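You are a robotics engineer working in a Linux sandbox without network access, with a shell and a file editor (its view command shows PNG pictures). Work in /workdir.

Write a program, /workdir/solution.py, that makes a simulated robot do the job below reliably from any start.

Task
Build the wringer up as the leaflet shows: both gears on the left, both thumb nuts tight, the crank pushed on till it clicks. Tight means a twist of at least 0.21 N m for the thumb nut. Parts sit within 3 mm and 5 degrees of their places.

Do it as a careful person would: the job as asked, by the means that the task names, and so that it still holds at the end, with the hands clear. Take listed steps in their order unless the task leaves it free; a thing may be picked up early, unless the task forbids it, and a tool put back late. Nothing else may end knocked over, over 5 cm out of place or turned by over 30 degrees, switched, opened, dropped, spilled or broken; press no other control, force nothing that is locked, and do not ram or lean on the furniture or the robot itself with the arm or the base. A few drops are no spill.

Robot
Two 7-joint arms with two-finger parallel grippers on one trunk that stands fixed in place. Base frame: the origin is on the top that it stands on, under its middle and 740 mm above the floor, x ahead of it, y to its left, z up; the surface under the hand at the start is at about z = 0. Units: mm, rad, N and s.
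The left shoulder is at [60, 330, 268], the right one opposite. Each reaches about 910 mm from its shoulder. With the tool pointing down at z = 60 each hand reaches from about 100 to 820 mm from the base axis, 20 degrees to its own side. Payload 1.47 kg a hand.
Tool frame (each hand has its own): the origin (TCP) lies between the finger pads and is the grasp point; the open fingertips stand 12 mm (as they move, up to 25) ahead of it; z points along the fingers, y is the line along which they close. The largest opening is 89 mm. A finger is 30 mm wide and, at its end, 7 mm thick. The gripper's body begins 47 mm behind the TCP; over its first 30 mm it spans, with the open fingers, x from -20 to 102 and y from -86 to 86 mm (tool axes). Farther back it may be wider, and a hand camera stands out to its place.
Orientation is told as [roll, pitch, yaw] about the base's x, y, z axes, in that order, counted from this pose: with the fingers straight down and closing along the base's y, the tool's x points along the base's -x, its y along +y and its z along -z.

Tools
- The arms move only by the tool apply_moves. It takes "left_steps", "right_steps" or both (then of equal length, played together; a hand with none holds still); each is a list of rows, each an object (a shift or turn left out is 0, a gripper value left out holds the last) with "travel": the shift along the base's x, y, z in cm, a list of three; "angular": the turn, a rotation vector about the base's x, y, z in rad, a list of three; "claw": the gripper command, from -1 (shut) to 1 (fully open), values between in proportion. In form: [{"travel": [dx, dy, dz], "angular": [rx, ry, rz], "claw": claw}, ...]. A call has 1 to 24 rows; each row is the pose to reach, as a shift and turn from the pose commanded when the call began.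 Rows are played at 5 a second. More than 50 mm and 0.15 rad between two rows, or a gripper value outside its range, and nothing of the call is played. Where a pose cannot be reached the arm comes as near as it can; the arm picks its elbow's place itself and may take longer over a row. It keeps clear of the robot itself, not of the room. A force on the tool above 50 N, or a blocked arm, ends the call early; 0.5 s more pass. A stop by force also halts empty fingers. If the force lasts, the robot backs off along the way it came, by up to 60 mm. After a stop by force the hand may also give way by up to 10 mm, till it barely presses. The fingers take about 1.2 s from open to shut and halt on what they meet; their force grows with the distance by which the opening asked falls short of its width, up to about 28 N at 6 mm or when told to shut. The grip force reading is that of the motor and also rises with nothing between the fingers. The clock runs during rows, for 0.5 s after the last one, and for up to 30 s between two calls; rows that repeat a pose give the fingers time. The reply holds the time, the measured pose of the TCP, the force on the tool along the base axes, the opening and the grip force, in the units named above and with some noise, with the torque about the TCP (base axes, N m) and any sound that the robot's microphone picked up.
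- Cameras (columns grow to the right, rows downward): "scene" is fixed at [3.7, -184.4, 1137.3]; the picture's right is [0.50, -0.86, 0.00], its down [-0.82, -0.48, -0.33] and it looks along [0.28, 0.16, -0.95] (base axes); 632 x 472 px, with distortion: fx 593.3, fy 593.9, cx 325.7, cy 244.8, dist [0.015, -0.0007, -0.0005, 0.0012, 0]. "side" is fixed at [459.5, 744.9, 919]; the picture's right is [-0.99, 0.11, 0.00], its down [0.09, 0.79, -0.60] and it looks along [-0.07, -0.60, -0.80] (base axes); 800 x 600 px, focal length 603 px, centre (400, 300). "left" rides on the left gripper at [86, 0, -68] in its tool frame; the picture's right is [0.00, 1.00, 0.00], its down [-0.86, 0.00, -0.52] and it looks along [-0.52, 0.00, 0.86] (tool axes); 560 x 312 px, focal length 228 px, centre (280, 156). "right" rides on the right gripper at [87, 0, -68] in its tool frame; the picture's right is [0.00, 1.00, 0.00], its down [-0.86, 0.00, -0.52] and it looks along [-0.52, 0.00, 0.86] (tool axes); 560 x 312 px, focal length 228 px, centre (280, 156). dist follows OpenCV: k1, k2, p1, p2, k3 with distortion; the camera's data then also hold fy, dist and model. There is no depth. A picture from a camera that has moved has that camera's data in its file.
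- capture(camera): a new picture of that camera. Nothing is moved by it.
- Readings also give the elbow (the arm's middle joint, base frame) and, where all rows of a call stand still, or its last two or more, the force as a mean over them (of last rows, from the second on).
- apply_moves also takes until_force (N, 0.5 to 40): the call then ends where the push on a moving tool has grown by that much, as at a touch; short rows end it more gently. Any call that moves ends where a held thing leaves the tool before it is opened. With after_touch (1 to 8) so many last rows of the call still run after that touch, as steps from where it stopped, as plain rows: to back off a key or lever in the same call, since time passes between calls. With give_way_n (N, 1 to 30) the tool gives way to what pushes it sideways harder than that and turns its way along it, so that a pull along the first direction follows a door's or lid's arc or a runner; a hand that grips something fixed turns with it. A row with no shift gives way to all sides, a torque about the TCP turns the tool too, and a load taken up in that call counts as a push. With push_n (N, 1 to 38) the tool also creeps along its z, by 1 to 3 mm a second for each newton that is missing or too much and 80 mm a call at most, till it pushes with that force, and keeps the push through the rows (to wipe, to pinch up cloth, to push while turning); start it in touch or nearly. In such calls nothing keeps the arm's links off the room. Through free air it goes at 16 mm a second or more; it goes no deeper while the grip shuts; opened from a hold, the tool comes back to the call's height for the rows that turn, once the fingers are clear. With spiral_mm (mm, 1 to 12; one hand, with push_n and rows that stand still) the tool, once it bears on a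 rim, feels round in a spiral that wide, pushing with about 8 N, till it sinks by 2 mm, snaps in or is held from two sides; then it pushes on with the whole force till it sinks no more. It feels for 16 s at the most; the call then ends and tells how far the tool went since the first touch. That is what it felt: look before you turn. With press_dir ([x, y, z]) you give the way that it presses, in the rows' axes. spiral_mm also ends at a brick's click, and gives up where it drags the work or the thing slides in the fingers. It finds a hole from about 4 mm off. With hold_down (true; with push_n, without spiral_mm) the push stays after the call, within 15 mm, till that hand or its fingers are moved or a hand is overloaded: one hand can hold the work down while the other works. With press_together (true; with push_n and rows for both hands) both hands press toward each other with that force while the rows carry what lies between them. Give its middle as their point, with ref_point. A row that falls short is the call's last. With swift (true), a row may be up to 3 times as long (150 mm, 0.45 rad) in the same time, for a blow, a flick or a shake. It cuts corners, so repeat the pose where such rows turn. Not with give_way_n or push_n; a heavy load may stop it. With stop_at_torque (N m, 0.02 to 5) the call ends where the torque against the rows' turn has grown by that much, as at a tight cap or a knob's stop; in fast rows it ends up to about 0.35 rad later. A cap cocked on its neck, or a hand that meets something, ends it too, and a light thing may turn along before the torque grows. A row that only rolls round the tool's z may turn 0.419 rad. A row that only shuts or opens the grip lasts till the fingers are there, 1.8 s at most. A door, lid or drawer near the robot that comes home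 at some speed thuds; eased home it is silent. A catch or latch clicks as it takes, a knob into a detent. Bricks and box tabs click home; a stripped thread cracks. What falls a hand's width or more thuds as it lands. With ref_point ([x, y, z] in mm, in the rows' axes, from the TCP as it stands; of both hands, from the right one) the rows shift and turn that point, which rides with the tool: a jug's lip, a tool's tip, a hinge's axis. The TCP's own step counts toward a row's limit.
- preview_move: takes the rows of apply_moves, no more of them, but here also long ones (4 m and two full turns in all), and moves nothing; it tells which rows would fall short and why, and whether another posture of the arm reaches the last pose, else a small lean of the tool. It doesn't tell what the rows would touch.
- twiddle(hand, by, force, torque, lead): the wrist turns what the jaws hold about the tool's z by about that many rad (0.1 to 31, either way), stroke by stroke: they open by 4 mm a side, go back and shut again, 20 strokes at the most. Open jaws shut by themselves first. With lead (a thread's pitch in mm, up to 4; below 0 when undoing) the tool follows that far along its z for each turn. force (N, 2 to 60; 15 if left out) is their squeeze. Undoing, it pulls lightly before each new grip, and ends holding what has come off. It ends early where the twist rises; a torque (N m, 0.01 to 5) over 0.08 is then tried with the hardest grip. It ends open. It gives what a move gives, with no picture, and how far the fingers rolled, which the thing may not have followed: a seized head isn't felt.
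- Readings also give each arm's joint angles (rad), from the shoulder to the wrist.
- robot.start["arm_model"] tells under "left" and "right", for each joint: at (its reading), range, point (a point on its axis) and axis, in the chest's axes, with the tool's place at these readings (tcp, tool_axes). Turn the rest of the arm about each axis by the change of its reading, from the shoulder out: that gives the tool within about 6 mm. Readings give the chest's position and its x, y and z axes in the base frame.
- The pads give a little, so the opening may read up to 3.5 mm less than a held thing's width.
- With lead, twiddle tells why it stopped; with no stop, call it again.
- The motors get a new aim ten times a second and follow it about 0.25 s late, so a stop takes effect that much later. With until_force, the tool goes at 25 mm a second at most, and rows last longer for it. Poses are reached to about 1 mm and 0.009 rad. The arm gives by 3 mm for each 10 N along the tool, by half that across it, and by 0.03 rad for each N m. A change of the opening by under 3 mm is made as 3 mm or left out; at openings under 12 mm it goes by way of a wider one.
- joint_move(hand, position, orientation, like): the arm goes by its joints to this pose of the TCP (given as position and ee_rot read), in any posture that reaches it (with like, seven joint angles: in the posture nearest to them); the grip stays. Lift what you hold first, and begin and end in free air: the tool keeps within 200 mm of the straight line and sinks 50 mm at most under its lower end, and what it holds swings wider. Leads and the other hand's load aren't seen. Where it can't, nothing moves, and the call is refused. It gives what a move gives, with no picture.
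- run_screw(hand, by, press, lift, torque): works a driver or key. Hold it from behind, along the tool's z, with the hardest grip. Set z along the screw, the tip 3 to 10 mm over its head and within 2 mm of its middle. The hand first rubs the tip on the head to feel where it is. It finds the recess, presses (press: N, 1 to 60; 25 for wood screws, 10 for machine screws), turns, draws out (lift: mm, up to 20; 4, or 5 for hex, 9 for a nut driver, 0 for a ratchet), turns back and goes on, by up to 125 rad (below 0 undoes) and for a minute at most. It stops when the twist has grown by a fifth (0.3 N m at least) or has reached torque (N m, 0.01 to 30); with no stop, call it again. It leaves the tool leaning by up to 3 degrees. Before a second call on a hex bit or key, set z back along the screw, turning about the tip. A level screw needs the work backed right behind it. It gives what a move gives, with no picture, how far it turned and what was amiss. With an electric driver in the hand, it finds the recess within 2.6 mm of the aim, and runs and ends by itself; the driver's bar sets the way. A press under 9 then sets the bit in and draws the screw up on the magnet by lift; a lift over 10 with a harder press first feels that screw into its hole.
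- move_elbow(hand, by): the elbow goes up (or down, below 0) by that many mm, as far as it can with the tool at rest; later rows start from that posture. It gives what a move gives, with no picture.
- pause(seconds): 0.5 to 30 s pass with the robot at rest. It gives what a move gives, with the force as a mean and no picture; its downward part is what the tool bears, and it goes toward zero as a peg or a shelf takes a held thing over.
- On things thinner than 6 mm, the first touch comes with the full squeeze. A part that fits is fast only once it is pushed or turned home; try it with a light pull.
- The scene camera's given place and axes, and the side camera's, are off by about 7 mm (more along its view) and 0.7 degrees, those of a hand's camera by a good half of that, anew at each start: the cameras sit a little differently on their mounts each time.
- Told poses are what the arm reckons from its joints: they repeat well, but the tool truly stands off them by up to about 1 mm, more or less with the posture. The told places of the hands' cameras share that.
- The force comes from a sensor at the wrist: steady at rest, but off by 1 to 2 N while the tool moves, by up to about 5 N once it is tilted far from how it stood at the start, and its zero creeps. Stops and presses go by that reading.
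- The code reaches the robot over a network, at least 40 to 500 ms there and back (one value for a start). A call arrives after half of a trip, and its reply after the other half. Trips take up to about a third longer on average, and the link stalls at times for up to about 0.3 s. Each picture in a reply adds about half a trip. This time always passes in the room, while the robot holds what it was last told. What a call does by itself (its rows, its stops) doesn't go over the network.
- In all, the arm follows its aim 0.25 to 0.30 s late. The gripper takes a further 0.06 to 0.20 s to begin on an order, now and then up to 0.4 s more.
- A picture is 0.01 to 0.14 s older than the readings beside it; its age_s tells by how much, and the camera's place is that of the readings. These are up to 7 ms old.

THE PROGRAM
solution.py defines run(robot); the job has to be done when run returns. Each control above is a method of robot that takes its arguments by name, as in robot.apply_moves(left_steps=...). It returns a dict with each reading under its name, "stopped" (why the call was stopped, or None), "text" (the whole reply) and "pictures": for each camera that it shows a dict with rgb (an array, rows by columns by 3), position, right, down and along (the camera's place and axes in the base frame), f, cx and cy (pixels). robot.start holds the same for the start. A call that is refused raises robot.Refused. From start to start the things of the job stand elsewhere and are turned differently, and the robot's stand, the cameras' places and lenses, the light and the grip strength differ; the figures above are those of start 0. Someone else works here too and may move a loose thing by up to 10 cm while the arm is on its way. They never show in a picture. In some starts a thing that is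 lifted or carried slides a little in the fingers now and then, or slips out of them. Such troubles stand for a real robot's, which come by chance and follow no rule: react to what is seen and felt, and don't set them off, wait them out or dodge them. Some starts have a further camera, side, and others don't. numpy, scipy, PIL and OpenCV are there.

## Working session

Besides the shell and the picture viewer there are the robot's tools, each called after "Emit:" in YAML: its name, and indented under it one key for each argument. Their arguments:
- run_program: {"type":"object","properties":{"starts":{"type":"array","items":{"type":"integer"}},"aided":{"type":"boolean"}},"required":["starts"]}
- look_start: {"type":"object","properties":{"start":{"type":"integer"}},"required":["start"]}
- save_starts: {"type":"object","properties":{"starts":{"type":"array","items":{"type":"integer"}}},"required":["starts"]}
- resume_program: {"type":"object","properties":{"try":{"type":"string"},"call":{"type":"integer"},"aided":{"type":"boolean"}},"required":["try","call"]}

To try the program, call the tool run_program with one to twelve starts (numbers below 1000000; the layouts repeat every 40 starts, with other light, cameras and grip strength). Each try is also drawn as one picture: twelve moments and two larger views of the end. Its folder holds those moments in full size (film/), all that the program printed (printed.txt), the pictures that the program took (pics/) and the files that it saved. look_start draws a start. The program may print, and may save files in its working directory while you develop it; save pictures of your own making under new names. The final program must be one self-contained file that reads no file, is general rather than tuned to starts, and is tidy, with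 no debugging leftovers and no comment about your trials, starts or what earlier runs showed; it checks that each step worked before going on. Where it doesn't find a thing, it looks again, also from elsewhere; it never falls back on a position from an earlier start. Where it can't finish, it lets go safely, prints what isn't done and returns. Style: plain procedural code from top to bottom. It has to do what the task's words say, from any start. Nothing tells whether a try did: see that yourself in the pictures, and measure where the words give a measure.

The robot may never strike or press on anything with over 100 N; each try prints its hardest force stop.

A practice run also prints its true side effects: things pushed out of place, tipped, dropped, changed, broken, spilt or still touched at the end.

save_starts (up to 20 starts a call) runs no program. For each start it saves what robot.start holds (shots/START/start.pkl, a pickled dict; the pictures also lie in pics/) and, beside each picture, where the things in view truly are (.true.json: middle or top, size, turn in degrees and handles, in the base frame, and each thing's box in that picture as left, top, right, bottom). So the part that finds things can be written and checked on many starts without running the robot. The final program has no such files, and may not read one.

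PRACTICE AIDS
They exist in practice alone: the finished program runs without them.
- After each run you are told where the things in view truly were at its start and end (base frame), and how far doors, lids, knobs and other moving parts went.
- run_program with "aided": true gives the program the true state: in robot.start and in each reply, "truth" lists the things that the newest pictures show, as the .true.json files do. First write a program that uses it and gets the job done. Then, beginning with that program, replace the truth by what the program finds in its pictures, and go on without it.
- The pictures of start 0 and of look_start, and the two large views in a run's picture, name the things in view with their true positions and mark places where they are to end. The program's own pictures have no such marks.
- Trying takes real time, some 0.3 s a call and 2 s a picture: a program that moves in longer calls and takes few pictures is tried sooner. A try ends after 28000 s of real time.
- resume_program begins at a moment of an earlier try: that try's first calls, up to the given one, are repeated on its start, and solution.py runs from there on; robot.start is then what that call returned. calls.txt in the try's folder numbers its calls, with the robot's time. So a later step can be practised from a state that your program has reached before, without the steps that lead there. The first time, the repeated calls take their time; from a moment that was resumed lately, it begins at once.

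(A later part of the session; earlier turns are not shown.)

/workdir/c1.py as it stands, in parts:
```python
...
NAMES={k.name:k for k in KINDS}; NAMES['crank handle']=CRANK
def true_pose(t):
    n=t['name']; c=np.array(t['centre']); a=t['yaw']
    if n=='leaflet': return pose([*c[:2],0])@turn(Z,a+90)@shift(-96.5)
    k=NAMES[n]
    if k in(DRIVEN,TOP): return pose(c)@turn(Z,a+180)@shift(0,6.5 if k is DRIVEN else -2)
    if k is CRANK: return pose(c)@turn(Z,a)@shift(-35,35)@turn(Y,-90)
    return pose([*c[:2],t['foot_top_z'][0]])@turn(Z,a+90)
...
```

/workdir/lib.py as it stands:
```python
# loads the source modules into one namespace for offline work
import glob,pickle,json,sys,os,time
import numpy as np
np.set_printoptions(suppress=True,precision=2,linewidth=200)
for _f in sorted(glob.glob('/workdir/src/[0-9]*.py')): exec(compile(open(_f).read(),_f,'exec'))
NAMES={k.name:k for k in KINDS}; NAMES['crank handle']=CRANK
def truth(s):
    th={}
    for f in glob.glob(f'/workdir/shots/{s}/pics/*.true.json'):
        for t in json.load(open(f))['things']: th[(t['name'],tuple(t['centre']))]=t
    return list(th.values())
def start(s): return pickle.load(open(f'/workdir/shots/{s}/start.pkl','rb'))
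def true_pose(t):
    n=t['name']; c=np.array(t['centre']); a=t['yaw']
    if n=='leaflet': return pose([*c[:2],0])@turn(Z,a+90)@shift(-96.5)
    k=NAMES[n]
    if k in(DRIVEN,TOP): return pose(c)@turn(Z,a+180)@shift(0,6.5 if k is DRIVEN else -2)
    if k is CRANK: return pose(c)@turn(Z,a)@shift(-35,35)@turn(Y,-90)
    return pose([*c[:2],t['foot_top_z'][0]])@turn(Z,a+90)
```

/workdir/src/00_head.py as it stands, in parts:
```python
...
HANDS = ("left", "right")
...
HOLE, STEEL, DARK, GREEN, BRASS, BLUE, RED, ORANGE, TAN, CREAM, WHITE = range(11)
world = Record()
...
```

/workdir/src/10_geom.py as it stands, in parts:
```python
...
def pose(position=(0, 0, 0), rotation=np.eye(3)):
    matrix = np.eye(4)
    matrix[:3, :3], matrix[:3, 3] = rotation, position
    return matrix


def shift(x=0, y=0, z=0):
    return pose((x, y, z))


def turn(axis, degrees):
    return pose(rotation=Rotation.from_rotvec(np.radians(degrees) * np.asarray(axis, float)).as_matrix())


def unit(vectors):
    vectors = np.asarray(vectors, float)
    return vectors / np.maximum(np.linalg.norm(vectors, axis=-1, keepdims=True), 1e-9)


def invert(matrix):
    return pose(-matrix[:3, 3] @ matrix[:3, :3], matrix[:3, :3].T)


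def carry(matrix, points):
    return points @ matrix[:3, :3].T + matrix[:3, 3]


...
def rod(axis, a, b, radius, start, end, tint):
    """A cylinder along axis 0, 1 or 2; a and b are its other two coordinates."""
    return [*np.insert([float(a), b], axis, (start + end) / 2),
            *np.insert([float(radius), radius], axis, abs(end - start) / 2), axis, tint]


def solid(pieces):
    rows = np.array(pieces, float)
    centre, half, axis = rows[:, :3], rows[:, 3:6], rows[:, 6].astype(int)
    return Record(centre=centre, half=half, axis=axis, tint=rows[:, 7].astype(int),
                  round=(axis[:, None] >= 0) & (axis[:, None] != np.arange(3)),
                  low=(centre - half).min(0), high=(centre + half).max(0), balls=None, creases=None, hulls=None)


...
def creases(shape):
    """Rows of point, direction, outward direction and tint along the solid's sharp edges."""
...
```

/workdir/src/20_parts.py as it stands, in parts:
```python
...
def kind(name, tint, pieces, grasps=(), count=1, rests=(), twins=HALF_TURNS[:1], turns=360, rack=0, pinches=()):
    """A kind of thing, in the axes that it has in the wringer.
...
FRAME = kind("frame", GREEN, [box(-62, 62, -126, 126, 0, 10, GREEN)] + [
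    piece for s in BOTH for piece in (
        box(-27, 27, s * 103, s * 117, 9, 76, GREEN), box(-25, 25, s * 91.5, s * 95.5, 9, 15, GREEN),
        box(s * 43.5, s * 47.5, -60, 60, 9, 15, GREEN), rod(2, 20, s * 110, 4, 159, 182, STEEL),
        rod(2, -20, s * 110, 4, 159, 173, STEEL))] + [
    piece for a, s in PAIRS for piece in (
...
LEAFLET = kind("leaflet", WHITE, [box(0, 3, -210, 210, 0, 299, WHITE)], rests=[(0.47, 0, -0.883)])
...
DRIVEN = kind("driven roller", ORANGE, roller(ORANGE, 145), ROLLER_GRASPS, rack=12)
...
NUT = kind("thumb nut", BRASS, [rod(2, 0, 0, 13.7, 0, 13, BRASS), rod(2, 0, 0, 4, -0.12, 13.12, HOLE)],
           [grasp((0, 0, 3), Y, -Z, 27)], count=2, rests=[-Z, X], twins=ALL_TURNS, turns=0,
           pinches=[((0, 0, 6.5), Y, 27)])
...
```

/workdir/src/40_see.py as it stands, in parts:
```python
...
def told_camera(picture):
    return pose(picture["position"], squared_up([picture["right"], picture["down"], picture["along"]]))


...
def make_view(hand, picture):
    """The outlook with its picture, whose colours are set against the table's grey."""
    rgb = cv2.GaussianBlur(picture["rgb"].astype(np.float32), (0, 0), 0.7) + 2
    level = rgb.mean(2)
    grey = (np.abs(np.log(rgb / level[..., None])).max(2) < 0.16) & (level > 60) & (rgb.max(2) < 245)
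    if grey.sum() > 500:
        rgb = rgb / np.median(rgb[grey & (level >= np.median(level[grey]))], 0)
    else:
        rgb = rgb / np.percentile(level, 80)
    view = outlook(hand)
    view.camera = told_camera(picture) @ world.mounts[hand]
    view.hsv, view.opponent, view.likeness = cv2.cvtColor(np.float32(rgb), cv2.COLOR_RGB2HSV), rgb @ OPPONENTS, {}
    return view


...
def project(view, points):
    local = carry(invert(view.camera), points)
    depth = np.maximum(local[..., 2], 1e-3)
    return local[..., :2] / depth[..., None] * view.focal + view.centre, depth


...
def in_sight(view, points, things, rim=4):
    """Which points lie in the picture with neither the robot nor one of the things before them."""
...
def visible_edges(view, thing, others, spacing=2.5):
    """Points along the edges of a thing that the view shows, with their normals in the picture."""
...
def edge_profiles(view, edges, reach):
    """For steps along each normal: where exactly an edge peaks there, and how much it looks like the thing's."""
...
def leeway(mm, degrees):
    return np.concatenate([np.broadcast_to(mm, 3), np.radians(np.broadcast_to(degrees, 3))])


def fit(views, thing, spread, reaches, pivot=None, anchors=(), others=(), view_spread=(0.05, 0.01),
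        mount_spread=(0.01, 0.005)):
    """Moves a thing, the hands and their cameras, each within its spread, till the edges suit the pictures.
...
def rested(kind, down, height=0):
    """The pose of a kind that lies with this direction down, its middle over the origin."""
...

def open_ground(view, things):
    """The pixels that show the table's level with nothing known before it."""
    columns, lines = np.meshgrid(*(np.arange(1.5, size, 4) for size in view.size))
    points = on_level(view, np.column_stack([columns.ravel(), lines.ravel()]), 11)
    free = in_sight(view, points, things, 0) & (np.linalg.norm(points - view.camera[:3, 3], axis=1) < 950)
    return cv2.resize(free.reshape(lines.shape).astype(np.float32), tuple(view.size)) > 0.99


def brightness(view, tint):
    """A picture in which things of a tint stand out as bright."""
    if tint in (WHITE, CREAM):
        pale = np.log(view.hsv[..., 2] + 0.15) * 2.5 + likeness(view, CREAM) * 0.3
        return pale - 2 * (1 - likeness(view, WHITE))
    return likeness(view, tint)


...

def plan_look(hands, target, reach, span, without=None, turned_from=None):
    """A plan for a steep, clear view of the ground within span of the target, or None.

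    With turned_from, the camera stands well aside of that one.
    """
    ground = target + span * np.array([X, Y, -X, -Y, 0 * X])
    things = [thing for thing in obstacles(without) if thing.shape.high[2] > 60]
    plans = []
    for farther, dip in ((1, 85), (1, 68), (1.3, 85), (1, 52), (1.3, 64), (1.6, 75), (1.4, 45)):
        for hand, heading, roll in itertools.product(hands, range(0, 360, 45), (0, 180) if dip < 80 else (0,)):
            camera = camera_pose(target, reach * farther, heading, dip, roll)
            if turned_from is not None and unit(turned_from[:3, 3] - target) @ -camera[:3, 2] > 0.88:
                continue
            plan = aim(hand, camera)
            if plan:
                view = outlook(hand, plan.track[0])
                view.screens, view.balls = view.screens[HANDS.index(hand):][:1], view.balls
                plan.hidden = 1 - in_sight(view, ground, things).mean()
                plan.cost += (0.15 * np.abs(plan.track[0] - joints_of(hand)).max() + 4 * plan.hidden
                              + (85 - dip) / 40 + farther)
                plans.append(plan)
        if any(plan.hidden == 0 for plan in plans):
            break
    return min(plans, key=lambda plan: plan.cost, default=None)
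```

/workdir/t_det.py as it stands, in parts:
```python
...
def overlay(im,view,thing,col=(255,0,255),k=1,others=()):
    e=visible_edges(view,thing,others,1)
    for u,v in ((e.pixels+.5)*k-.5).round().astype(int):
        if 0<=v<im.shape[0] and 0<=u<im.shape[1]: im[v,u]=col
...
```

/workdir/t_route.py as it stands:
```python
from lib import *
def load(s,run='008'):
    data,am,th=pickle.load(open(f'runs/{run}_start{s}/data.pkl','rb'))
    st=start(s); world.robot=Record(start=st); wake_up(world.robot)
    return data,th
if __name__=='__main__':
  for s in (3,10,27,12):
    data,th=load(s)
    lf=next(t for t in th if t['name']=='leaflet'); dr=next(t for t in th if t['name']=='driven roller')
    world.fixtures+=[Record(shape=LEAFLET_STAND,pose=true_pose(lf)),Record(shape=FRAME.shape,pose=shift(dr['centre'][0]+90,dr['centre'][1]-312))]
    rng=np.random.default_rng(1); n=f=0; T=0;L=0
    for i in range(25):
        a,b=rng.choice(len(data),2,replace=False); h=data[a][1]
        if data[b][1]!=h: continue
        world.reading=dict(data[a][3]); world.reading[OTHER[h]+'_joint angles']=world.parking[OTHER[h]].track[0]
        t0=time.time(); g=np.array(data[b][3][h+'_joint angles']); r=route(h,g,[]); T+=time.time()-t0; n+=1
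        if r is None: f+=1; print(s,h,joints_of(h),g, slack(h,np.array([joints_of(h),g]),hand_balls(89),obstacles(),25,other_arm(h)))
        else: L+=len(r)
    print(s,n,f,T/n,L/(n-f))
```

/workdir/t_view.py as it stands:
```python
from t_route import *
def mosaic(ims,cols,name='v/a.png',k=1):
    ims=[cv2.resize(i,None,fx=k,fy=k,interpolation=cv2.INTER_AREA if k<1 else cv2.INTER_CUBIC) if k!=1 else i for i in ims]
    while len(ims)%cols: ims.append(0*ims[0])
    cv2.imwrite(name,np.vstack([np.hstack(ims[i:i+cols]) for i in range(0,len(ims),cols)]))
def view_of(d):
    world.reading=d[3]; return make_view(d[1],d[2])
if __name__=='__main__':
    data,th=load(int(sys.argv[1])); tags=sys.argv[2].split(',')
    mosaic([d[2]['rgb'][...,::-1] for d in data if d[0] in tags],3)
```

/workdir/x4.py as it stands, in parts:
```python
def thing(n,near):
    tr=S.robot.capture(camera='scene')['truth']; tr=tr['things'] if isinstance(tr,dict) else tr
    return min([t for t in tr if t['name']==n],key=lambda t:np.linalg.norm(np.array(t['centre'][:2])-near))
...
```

View /workdir/v/a.png

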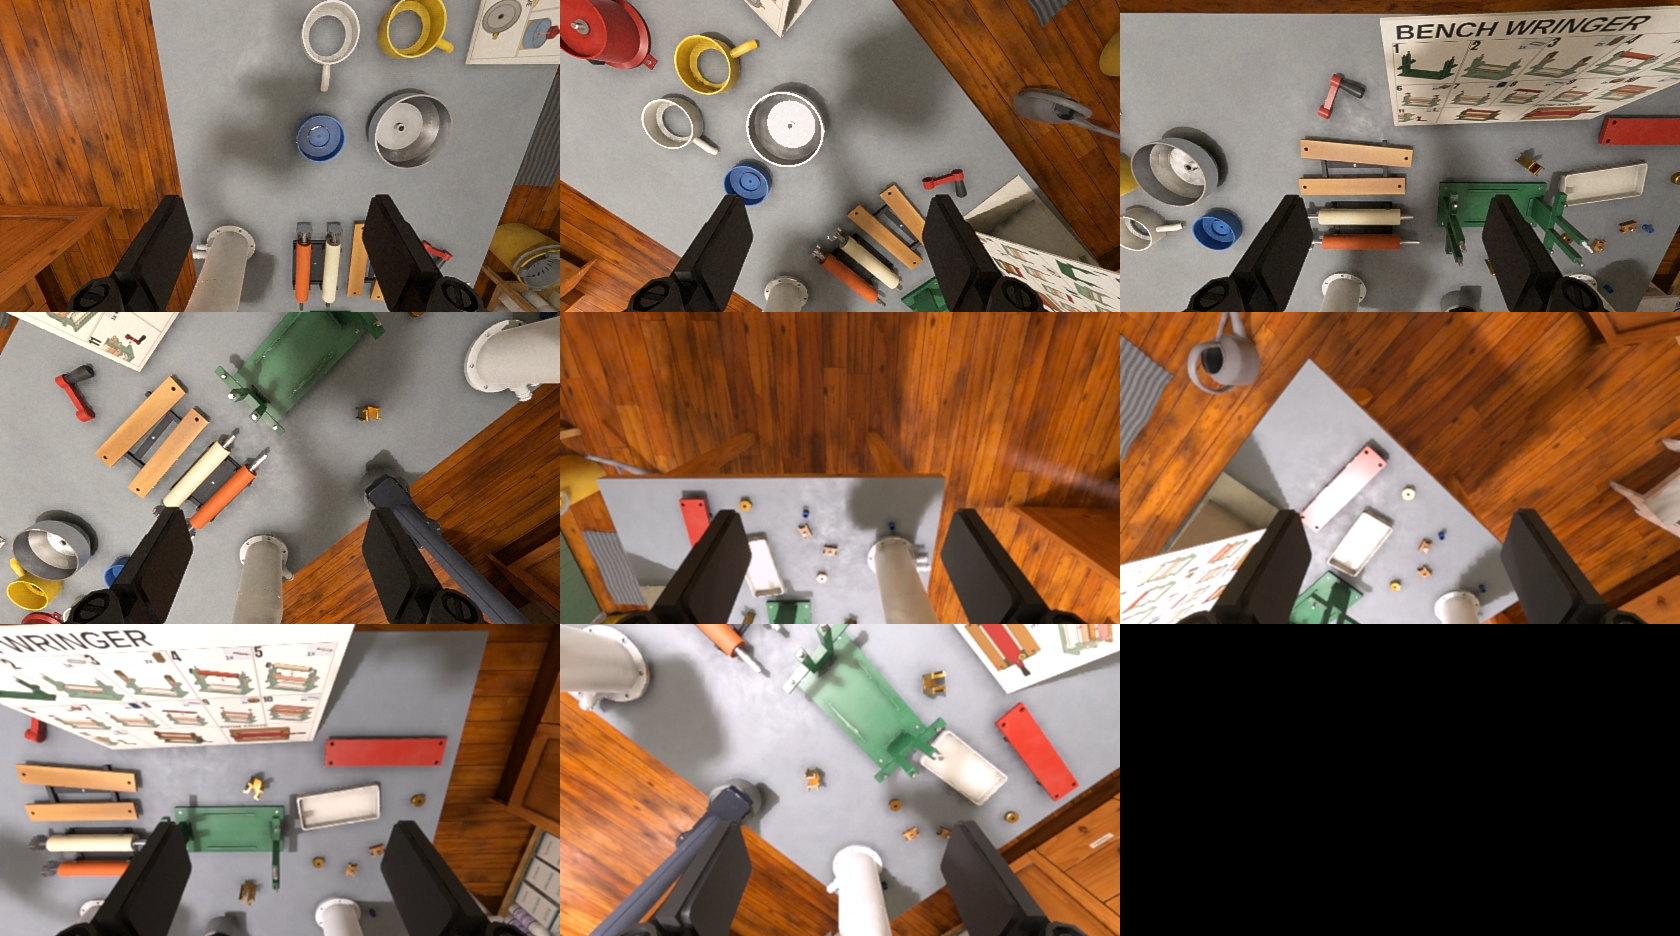

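```bash
cd /workdir; python3 - <<'E'
import re
s=open('src/40_see.py').read()
s=s.replace("""    view.camera = told_camera(picture) @ world.mounts[hand]
""","""    view.told = told_camera(picture)
    view.camera = view.told @ world.mounts[hand]
""")
s=s.replace("view.screens, view.balls = view.screens[HANDS.index(hand):][:1], view.balls","view.screens = [view.screens[HANDS.index(hand)]]")
s=s.replace('''def plan_look(''','''def search_upright(views, kind, xs, ys):
    """Tries a large thing at each place of a grid, facing the robot, and fits it where its edges step most."""
    rows = creases(kind.shape)
    rows = rows[rows[:, 9] == kind.tint]
    rows = rows[::len(rows) // 90]
    pairs = np.stack([rows[:, :3] - 7 * rows[:, 6:9], rows[:, :3] + 7 * rows[:, 6:9]])
    grid = np.array([(x, y, 0) for x in xs for y in ys], np.float32)
    images = [np.pad(np.where(open_ground(view, [], 1e9), brightness(view, kind.tint), np.nan), 1,
                     constant_values=np.nan) for view in views]
    best = -np.inf, None
    for angle in range(-12, 13, 3):
        lie, total = turn(Z, angle) @ rested(kind, kind.rests[0]), 0
        for view, image in zip(views, images):
            pixels = project(view, carry(lie, pairs)[:, :, None] + grid)[0]
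            pixels = np.clip(pixels + 1.5, 0, view.size + 1).astype(int)
            inner, outer = image[pixels[..., 1], pixels[..., 0]]
            total = total + np.nansum(np.clip(inner - outer, -0.5, 0.5), 0)
        best = max(best, (total.max(), pose(grid[total.argmax()]) @ lie), key=lambda one: one[0])
    return fit(views, Record(shape=kind.shape, pose=best[1]), leeway((10, 10, 1), (0.2, 0.2, 3)), (6, 4, 3, 2),
               mount_spread=(2, 0.3))


def plan_look(''')
s=s.replace('''def open_ground(view, things):''','''def open_ground(view, things, within=950):''').replace("view.camera[:3, 3], axis=1) < 950)","view.camera[:3, 3], axis=1) < within)")
open('src/40_see.py','w').write(s)
E
cat > t_cal.py <<'E'
from t_view import *
from t_det import overlay
def rv(m): return np.r_[m[:3,3],np.degrees(Rotation.from_matrix(m[:3,:3]).as_rotvec())]
def calib(s,verbose=True):
    data,th=load(s); V=[view_of(d) for d in data]; S=[v for v,d in zip(V,data) if d[0]=='survey']; F=[v for v,d in zip(V,data) if d[0]=='frame']
    t0=time.time(); f=search_upright(S,FRAME,range(150,650,10),range(-600,600,10)); t1=time.time()
    x,y=f.pose[:2,3]; l=search_upright(S,LEAFLET,np.arange(x+100,x+500,10),np.arange(y-300,y+300,10))
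    lf=next(t for t in th if t['name']=='leaflet'); dr=next(t for t in th if t['name']=='driven roller')
    if verbose: print(s,'frame',rv(f.pose),f.support,f.seen,'exp',dr['centre'][0]+90,dr['centre'][1]-312,round(t1-t0,1),'\n  leaf',rv(l.pose),l.support,rv(true_pose(lf)),lf['centre'],lf['size'])
    fr=Record(shape=FRAME.shape,pose=f.pose); L=Record(shape=LEAFLET.shape,pose=l.pose)
    t0=time.time(); c=fit(F+S,fr,leeway((5,5,1),(.1,.1,2)),(6,4,3,2,2),others=[L],view_spread=(.5,.08),mount_spread=(3,.4))
    if verbose: print('  cal',rv(c.pose),c.support,c.doubt,rv(c.mounts['left']),rv(c.mounts['right']),round(time.time()-t0,1))
    fr.pose=c.pose; world.mounts=c.mounts
    for v in V: v.camera=v.told@world.mounts[v.hand]
    return data,th,V,fr,L
if __name__=='__main__':
  for s in (3,10,27,12):
    data,th,V,fr,L=calib(s)
    if s==10:
        ims=[]
        for v,d in zip(V,data):
            if d[0] in('frame','survey') and len(ims)<99:
                im=cv2.resize(d[2]['rgb'][...,::-1],None,fx=1.5,fy=1.5); overlay(im,v,fr,k=1.5); overlay(im,v,L,(255,0,0),k=1.5); ims.append(im)
        mosaic([ims[i] for i in (2,6,8,9,13,14)],2)
E
python3 t_cal.py
```

```text
3 frame [289.48 -98.55   0.66   0.07  -0.1    0.06] 0.7631883777457141 913 exp 289.0 -101.0 5.8 
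  leaf [497.11 -62.8    4.48   0.28  29.41  -1.03] 0.8777845125397998 [495.51 -63.32   0.     0.     0.    -1.  ] [592.0, -65.0, 133.0] [420.0, 193.0, 265.0]
  cal [ 289.24 -100.02    0.47   -0.     -0.     -0.03] 0.7814770868823462 [0.19 0.18 0.34 0.   0.   0.  ] [-0.35  1.88  0.91  0.4   0.09 -0.28] [ 1.75 -2.6   1.12  0.44  0.01 -0.1 ] 2.1
10 frame [341.78 -48.42   0.67   0.01  -0.05   0.06] 0.6782185620713863 868 exp 339.0 -51.0 5.6 
  leaf [546.43 -24.79   2.5   -0.56  28.56   2.33] 0.8125777835565399 [545.56 -26.37   0.     0.     0.     2.  ] [642.0, -23.0, 133.0] [420.0, 193.0, 265.0]
  cal [340.22 -49.86  -0.34  -0.    -0.01  -0.02] 0.742474546771176 [0.18 0.17 0.33 0.   0.   0.  ] [ 1.14  3.19 -2.04  0.27 -0.07  0.11] [-1.88  3.92 10.43 -0.11 -0.16  0.23] 2.2
27 frame [289.23 100.81   0.92  -0.02   0.06  -0.04] 0.5843850925772607 914 exp 289.0 99.0 5.8 
  leaf [505.05 159.49   1.71  -0.14  28.72  -0.87] 0.6609519576927543 [505.51 158.68   0.     0.     0.    -1.  ] [602.0, 157.0, 133.0] [420.0, 193.0, 265.0]
  cal [289.83 100.34   0.51   0.13   0.05  -0.14] 0.6861418692940396 [0.19 0.18 0.39 0.   0.   0.  ] [ 0.53  0.53 -5.48 -0.19  0.34  0.19] [ 3.85  3.39 10.24 -0.02  0.2   0.24] 2.2
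12 frame [339.49  50.91   1.01   0.08  -0.04  -0.02] 0.7273694420121055 890 exp 339.0 49.0 5.6 
  leaf [544.8   95.21   1.66   0.02  28.71  -0.65] 0.7888205230779218 [543.5  99.    0.    0.    0.    0. ] [640.0, 99.0, 133.0] [420.0, 193.0, 265.0]
  cal [340.03  50.71   0.03   0.11   0.07  -0.05] 0.7600975124555499 [0.18 0.18 0.4  0.   0.   0.  ] [-0.82 -1.45 -1.31 -0.12 -0.11  0.13] [ 0.04 -1.68  7.24 -0.26 -0.07 -0.04] 2.2
```

View /workdir/v/a.png

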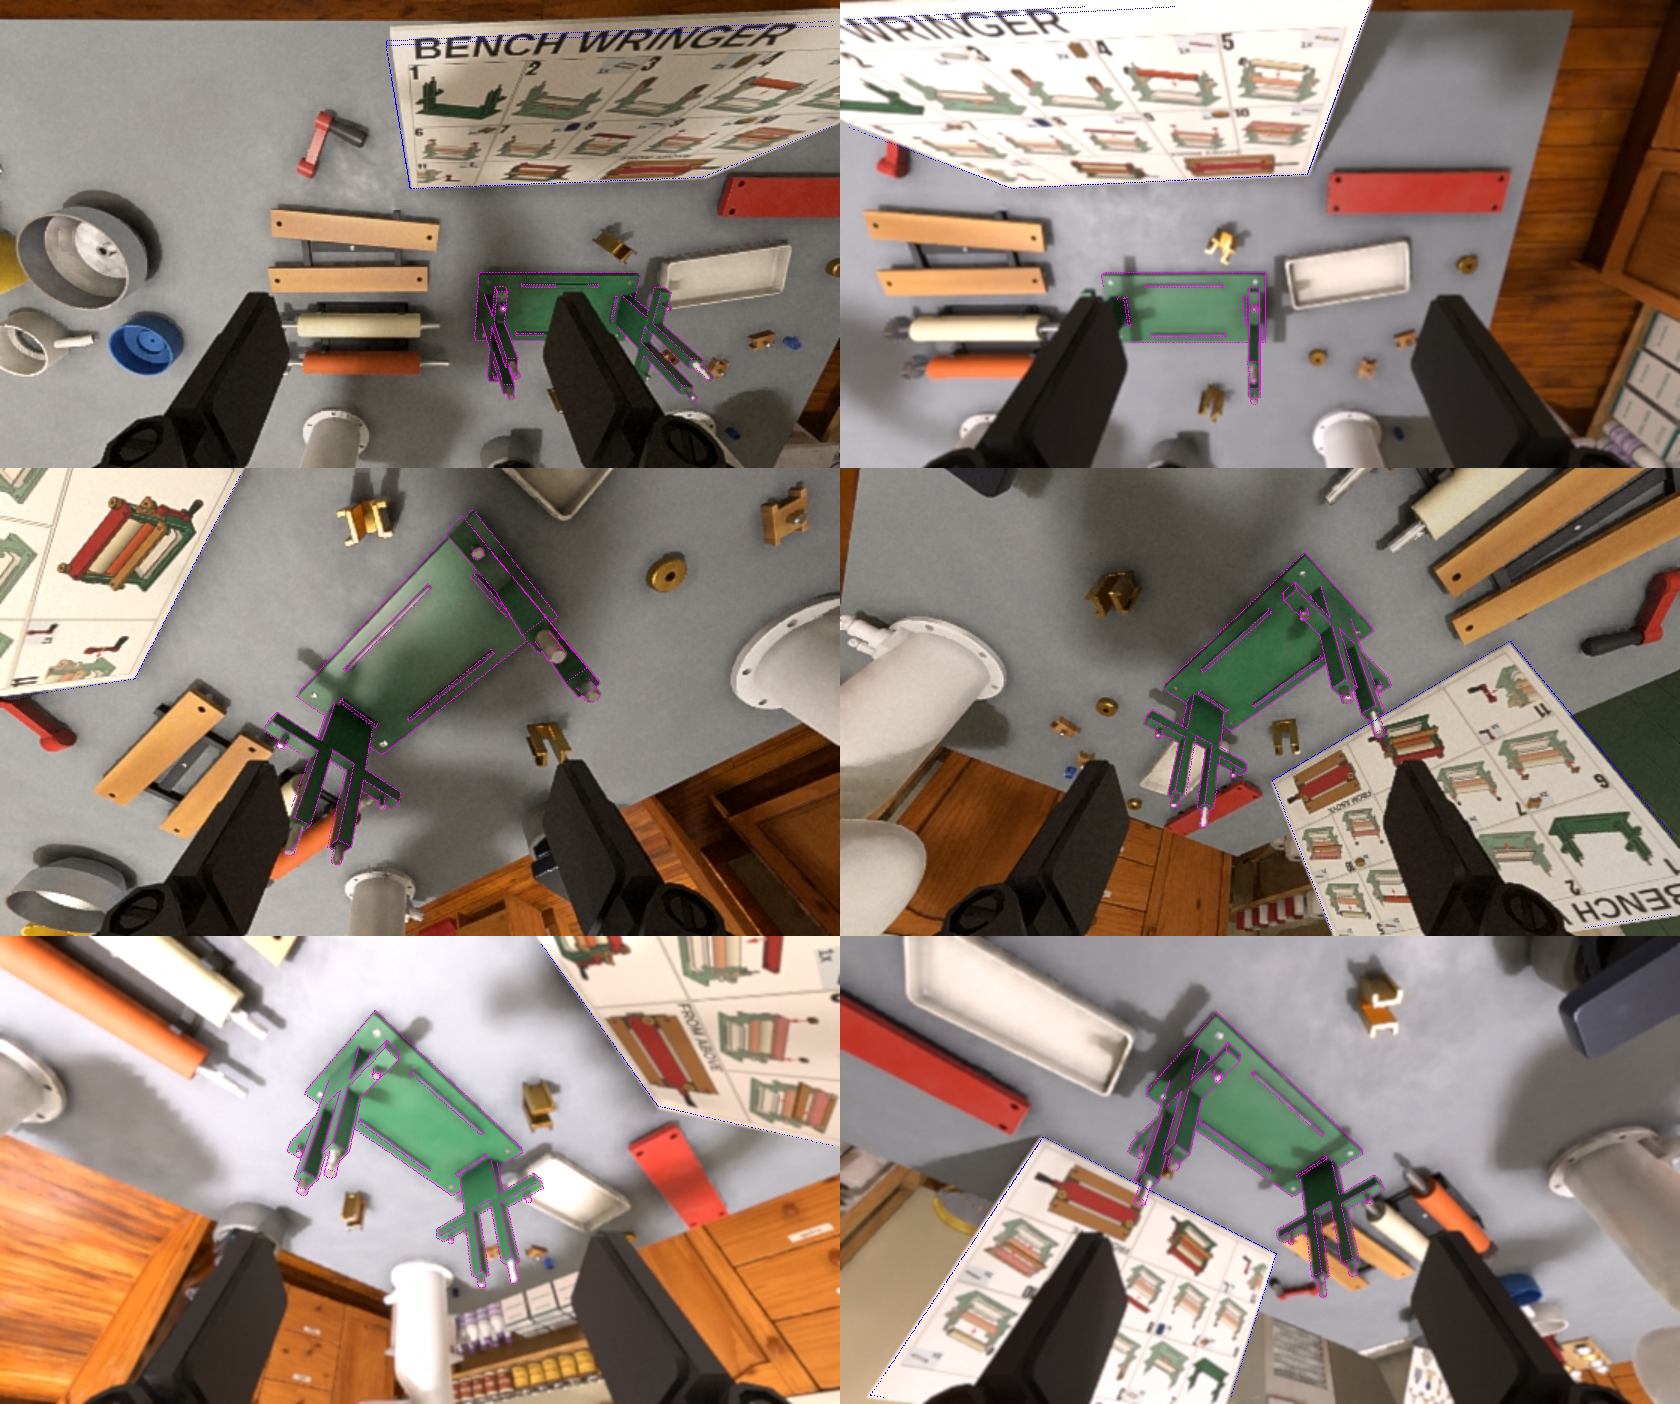

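```bash
cd /workdir; cat > t_cal2.py <<'E'
from t_cal import *
def resid(V,thing,others=()):
    R=[];W=[]
    for v in V:
        e=visible_edges(v,thing,others)
        if not len(e.points): continue
        p,m=edge_profiles(v,e,2); b=(m*np.exp(-.5*(p/1.)**2)).argmax(1); i=np.arange(len(b)); ok=(m[i,b]>.4)&e.contour&(e.tint==thing.shape.tint[0]); R.append(p[i,b][ok])
    R=np.concatenate(R); return len(R),np.median(R).round(3),np.mean(np.minimum(np.abs(R-np.median(R)),1)).round(4)
if __name__=='__main__':
  for s in (10,27,3):
    data,th,V,fr,L=calib(s,False); VV=[v for v,d in zip(V,data) if d[0] in('frame','survey')]
    for sc in (.98,.99,1,1.01,1.02):
        for v in VV: v.focal=227.7*sc; v.camera=v.told@world.mounts[v.hand]
        c=fit(VV,fr,leeway((5,5,.3),(.05,.05,2)),(4,3,2,2),others=[L],view_spread=(.01,.001),mount_spread=(5,.4))
        for v in VV: v.camera=v.told@world.mounts[v.hand]@c.mounts[v.hand]
        f2=Record(shape=FRAME.shape,pose=c.pose)
        print(s,sc,rv(c.pose)[:3],[ (resid([v for v in VV if v.hand==h],f2,[L]),rv(world.mounts[h]@c.mounts[h])[2].round(1)) for h in HANDS])
E
python3 t_cal2.py | sed 's/np.float64//g'
```

```text
10 0.98 [340.05 -49.77  -0.29] [((1474, (-0.188), (0.4041)), (4.2)), ((1579, (-0.339), (0.4143)), (17.3))]
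10 0.99 [340.05 -49.91  -0.45] [((1522, (-0.178), (0.3529)), (1.2)), ((1578, (-0.337), (0.4101)), (14.1))]
10 1 [340.04 -49.99  -0.61] [((1572, (-0.196), (0.3043)), (-1.6)), ((1569, (-0.355), (0.4041)), (10.9))]
10 1.01 [339.99 -50.06  -0.81] [((1621, (-0.208), (0.3081)), (-4.4)), ((1557, (-0.379), (0.4156)), (7.8))]
10 1.02 [339.98 -50.11  -0.89] [((1619, (-0.227), (0.3364)), (-7.4)), ((1552, (-0.413), (0.4599)), (4.7))]
27 0.98 [289.65 100.58   0.45] [((1506, (-0.436), (0.3991)), (0.7)), ((1199, (-0.224), (0.382)), (16.4))]
27 0.99 [289.68 100.54   0.38] [((1531, (-0.41), (0.355)), (-2.2)), ((1210, (-0.28), (0.3407)), (13.7))]
27 1 [289.72 100.51   0.3 ] [((1459, (-0.396), (0.339)), (-5.2)), ((1221, (-0.306), (0.3142)), (10.7))]
27 1.01 [289.75 100.49   0.27] [((1477, (-0.415), (0.3467)), (-8.3)), ((1209, (-0.335), (0.319)), (7.7))]
27 1.02 [289.78 100.47   0.24] [((1451, (-0.435), (0.368)), (-11.6)), ((1206, (-0.326), (0.3409)), (4.5))]
3 0.98 [289.06 -99.99   0.51] [((1266, (-0.312), (0.4757)), (8.7)), ((1730, (-0.351), (0.4884)), (8.2))]
3 0.99 [ 289.11 -100.08    0.49] [((1280, (-0.285), (0.432)), (5.1)), ((1735, (-0.389), (0.4681)), (5.1))]
3 1 [ 289.16 -100.14    0.4 ] [((1290, (-0.285), (0.4071)), (1.4)), ((1703, (-0.376), (0.4406)), (1.6))]
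3 1.01 [ 289.16 -100.15    0.33] [((1280, (-0.328), (0.3857)), (-1.9)), ((1714, (-0.373), (0.4143)), (-2.1))]
3 1.02 [ 289.16 -100.22    0.23] [((1295, (-0.346), (0.3779)), (-5.2)), ((1702, (-0.369), (0.4236)), (-5.6))]
```

```bash
cd /workdir; cat > t_close.py <<'E'
from t_cal import *
ims=[]
for s,names in ((27,('feed board','top bar','driven roller','crank handle','drip pan')),):
    data,th=load(s)
    for d in data:
        if d[0] in names: ims.append(d[2]['rgb'][...,::-1])
    print([t for t in th if t['name']=='feed board'])
mosaic(ims,3)
ims=[]
for s in (3,10,27,12):
    data,th=load(s)
    for d in data:
        if d[0] in ('thumb nut','bearing fork','pressure block','pressure spring'): ims.append(d[2]['rgb'][116:196,240:320,::-1])
mosaic(ims,9,'v/b.png',2.3)
E
python3 t_close.py
```

```text
[{'name': 'feed board', 'centre': [330.0, 422.0, 14.0], 'size': [244.0, 42.0, 8.0], 'yaw': -90.0, 'tilt': 30, 'foot_top_z': [0.0, 28.0]}, {'name': 'feed board', 'centre': [442.0, 432.0, 16.0], 'size': [244.0, 42.0, 8.0], 'yaw': -85.0, 'tilt': 0, 'foot_top_z': [12.0, 20.0]}]
```

View /workdir/v/a.png

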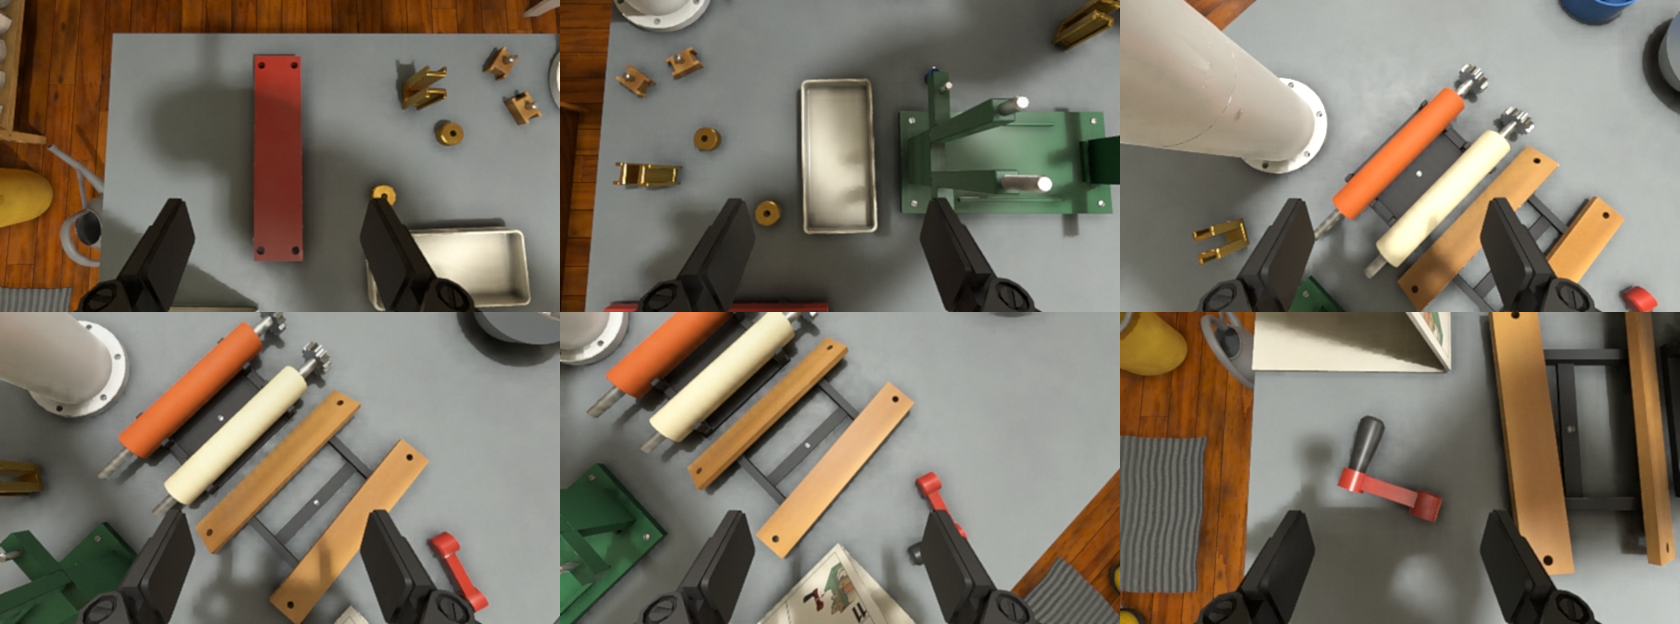

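View /workdir/v/b.png

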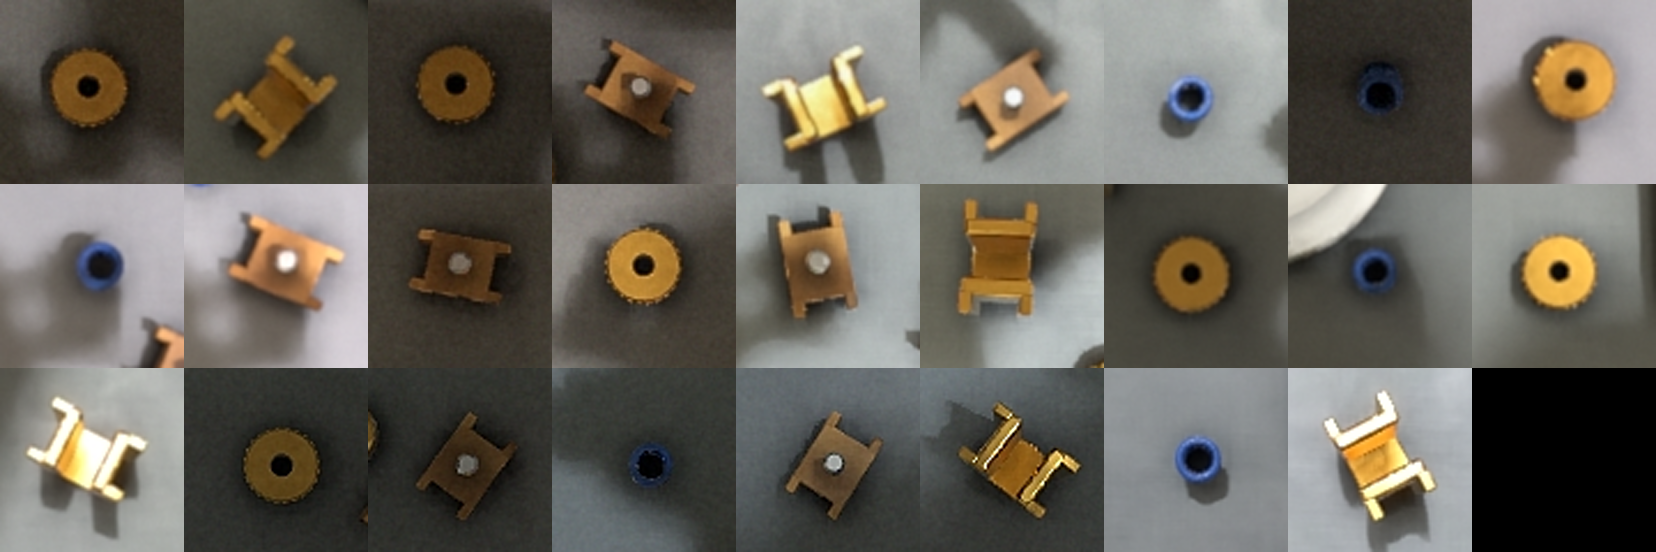

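```bash
cd /workdir; cat > t_crop.py <<'E'
from t_cal import *
C={}
for s in (3,10,27,12):
    data,th,V,fr,L=calib(s,False); C[s]=(fr.pose,L.pose,world.mounts)
pickle.dump(C,open('cal.pkl','wb'))
E
python3 t_crop.py; cat >> t_cal.py <<'E'
def cached(s):
    data,th=load(s); f,l,m=pickle.load(open('cal.pkl','rb'))[s]; world.mounts=m
    return data,th,[view_of(d) for d in data],Record(shape=FRAME.shape,pose=f),Record(shape=LEAFLET.shape,pose=l)
def crop(d,v,p,mm,thing=None,out=270):
    px,dep=project(v,np.array(p,float)); r=mm/dep*v.focal; k=out/(2*r)
    M=np.array([[k,0,out/2-k*px[0]],[0,k,out/2-k*px[1]]]); im=cv2.warpAffine(d[2]['rgb'][...,::-1],M,(out,out),flags=cv2.INTER_CUBIC)
    for th in ([] if thing is None else thing if isinstance(thing,list) else [thing]):
        for u,w in (visible_edges(v,th,[],1).pixels*k+M[:,2]).round().astype(int):
            if 0<=u<out and 0<=w<out: im[w,u]=(255,0,255)
    return im
E
cat > t_crop.py <<'E'
from t_cal import *
R=[];G=[]
for s in (3,10,27,12):
    data,th,V,fr,L=cached(s)
    for t in th:
        if t['name']=='thumb nut':
            for d,v in zip(data,V):
                c=np.array(t['centre']); e=v.camera[:3,3]-c; dist=np.linalg.norm(e); px,dep=project(v,c)
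                if in_sight(v,c[None]+[0,0,8],[fr,L])[0]: R.append((dep/np.hypot(*unit(e)[:2])**2,crop(d,v,c,25,Record(shape=NUT.shape,pose=true_pose(t)))))
        if 'roller' in t['name']:
          for end in (110,-115):
            for d,v in zip(data,V):
                c=carry(true_pose(t),np.array([0,end,0])); px,dep=project(v,c)
                if in_sight(v,c[None]+[0,0,8],[fr,L],30)[0]: G.append((dep,crop(d,v,c,45,Record(shape=NAMES[t['name']].shape,pose=true_pose(t)))))
R.sort(key=lambda r:r[0]);G.sort(key=lambda r:r[0])
mosaic([r[1] for r in R[:6]+G[:12]],6)
E
python3 t_crop.py
```

```text
(no output)
```

View /workdir/v/a.png

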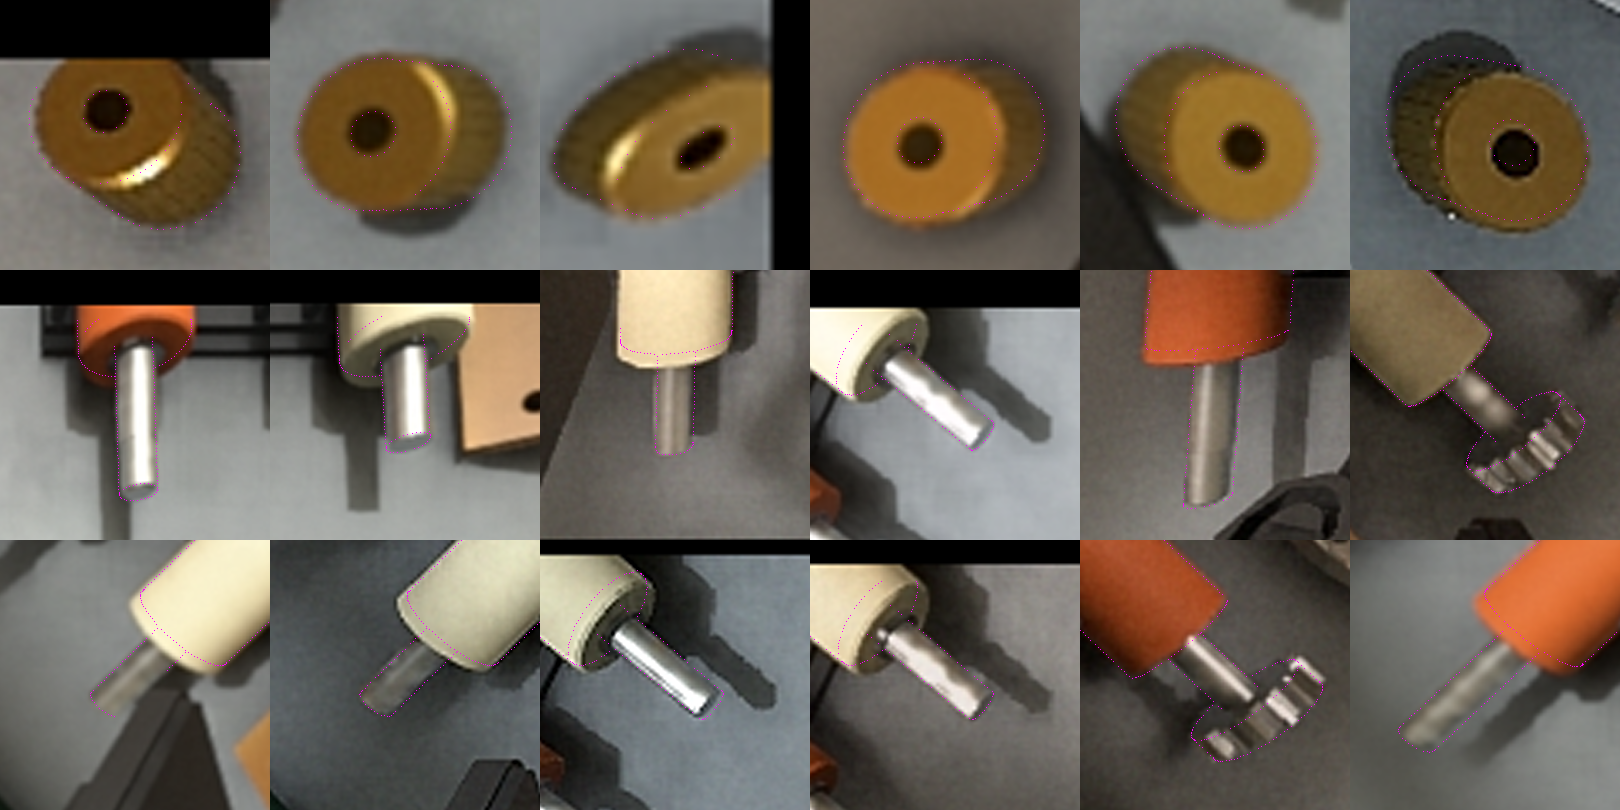

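```bash
cd /workdir; cat > t_meas.py <<'E'
from t_cal import *
import collections
def ring(views,thing,y,others,reach=4):
    # offset along local y of ring edges at y
    A=[];B=[]
    for v in views:
        if np.linalg.norm(v.camera[:3,3]-thing.pose[:3,3])>420: continue
        e=visible_edges(v,thing,others,1.5)
        if not len(e.points): continue
        loc=carry(invert(thing.pose),e.points); k=np.abs(loc[:,1]-y)<.01; g=e.slope@thing.pose[:3,1]; k&=(np.abs(g)>.4)&e.contour
        p,m=edge_profiles(v,e,reach); b=(m*np.exp(-.5*(p/2.5)**2)).argmax(1); i=np.arange(len(b)); k&=m[i,b]>.5
        A+=list(p[i,b][k]/g[k]); B+=list(np.sign(g[k]))
    A=np.array(A);B=np.array(B)
    return y+np.median(A) if len(A)>4 else np.nan
for s in (3,10,27,12):
    data,th,V,fr,L=cached(s)
    for t in th:
        if 'roller' in t['name']:
            k=NAMES[t['name']]; end=145 if k is DRIVEN else 128
            sh=solid([rod(1,0,0,18,-95,95,k.tint),rod(1,0,0,6,-end,123,STEEL),rod(1,0,0,18.5,123,133,STEEL)])
            T=Record(shape=sh,pose=true_pose(t)@shift(0,-1)); VV=[v for v in V if np.linalg.norm(v.camera[:3,3]-T.pose[:3,3])<420]
            r=fit(VV,T,leeway(2,(1,.01,1)),(3,2,2),others=[fr,L],view_spread=(.4,.05)); d=rv(invert(true_pose(t))@r.pose); T.pose=r.pose
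            print(s,k.name,t['size'],d,round(r.support,2),np.array([ring(VV,T,y,[fr,L]) for y in(-end,-95,95,123,133)]))
E
python3 t_meas.py
```

```text
3 driven roller [36.0, 36.0, 277.0] [-0.65 -2.56  0.12 -0.02 -0.    0.02] 0.96 [-142.63  -94.58   94.29  124.05  133.58]
3 top roller [36.0, 36.0, 260.0] [-0.56 -1.88  0.14  0.15 -0.   -0.07] 0.87 [-127.08  -94.51   94.11  124.22  133.45]
10 driven roller [36.0, 36.0, 277.0] [-1.24 -2.61 -1.46 -0.02 -0.   -0.09] 0.97 [-142.21  -94.68   94.42  124.6   133.71]
10 top roller [36.0, 36.0, 260.0] [-0.77 -1.89 -1.07 -0.01 -0.   -0.07] 0.87 [-126.41  -94.88   94.22  124.43  133.02]
27 driven roller [36.0, 36.0, 277.0] [-0.14 -1.98 -0.03 -0.15  0.    0.01] 0.94 [-142.17  -94.54   94.26  124.99  132.95]
27 top roller [36.0, 36.0, 260.0] [ 0.12 -1.75  0.54  0.13  0.   -0.09] 0.91 [-126.26  -94.48   94.25  124.62  132.69]
12 driven roller [36.0, 36.0, 277.0] [-0.92 -1.69 -0.41  0.02 -0.   -0.01] 0.97 [-142.46  -94.75   94.26  124.87  133.53]
12 top roller [36.0, 36.0, 260.0] [-0.62 -1.22 -0.48  0.11  0.   -0.04] 0.97 [-126.29  -94.74   94.2   124.56  133.21]
```

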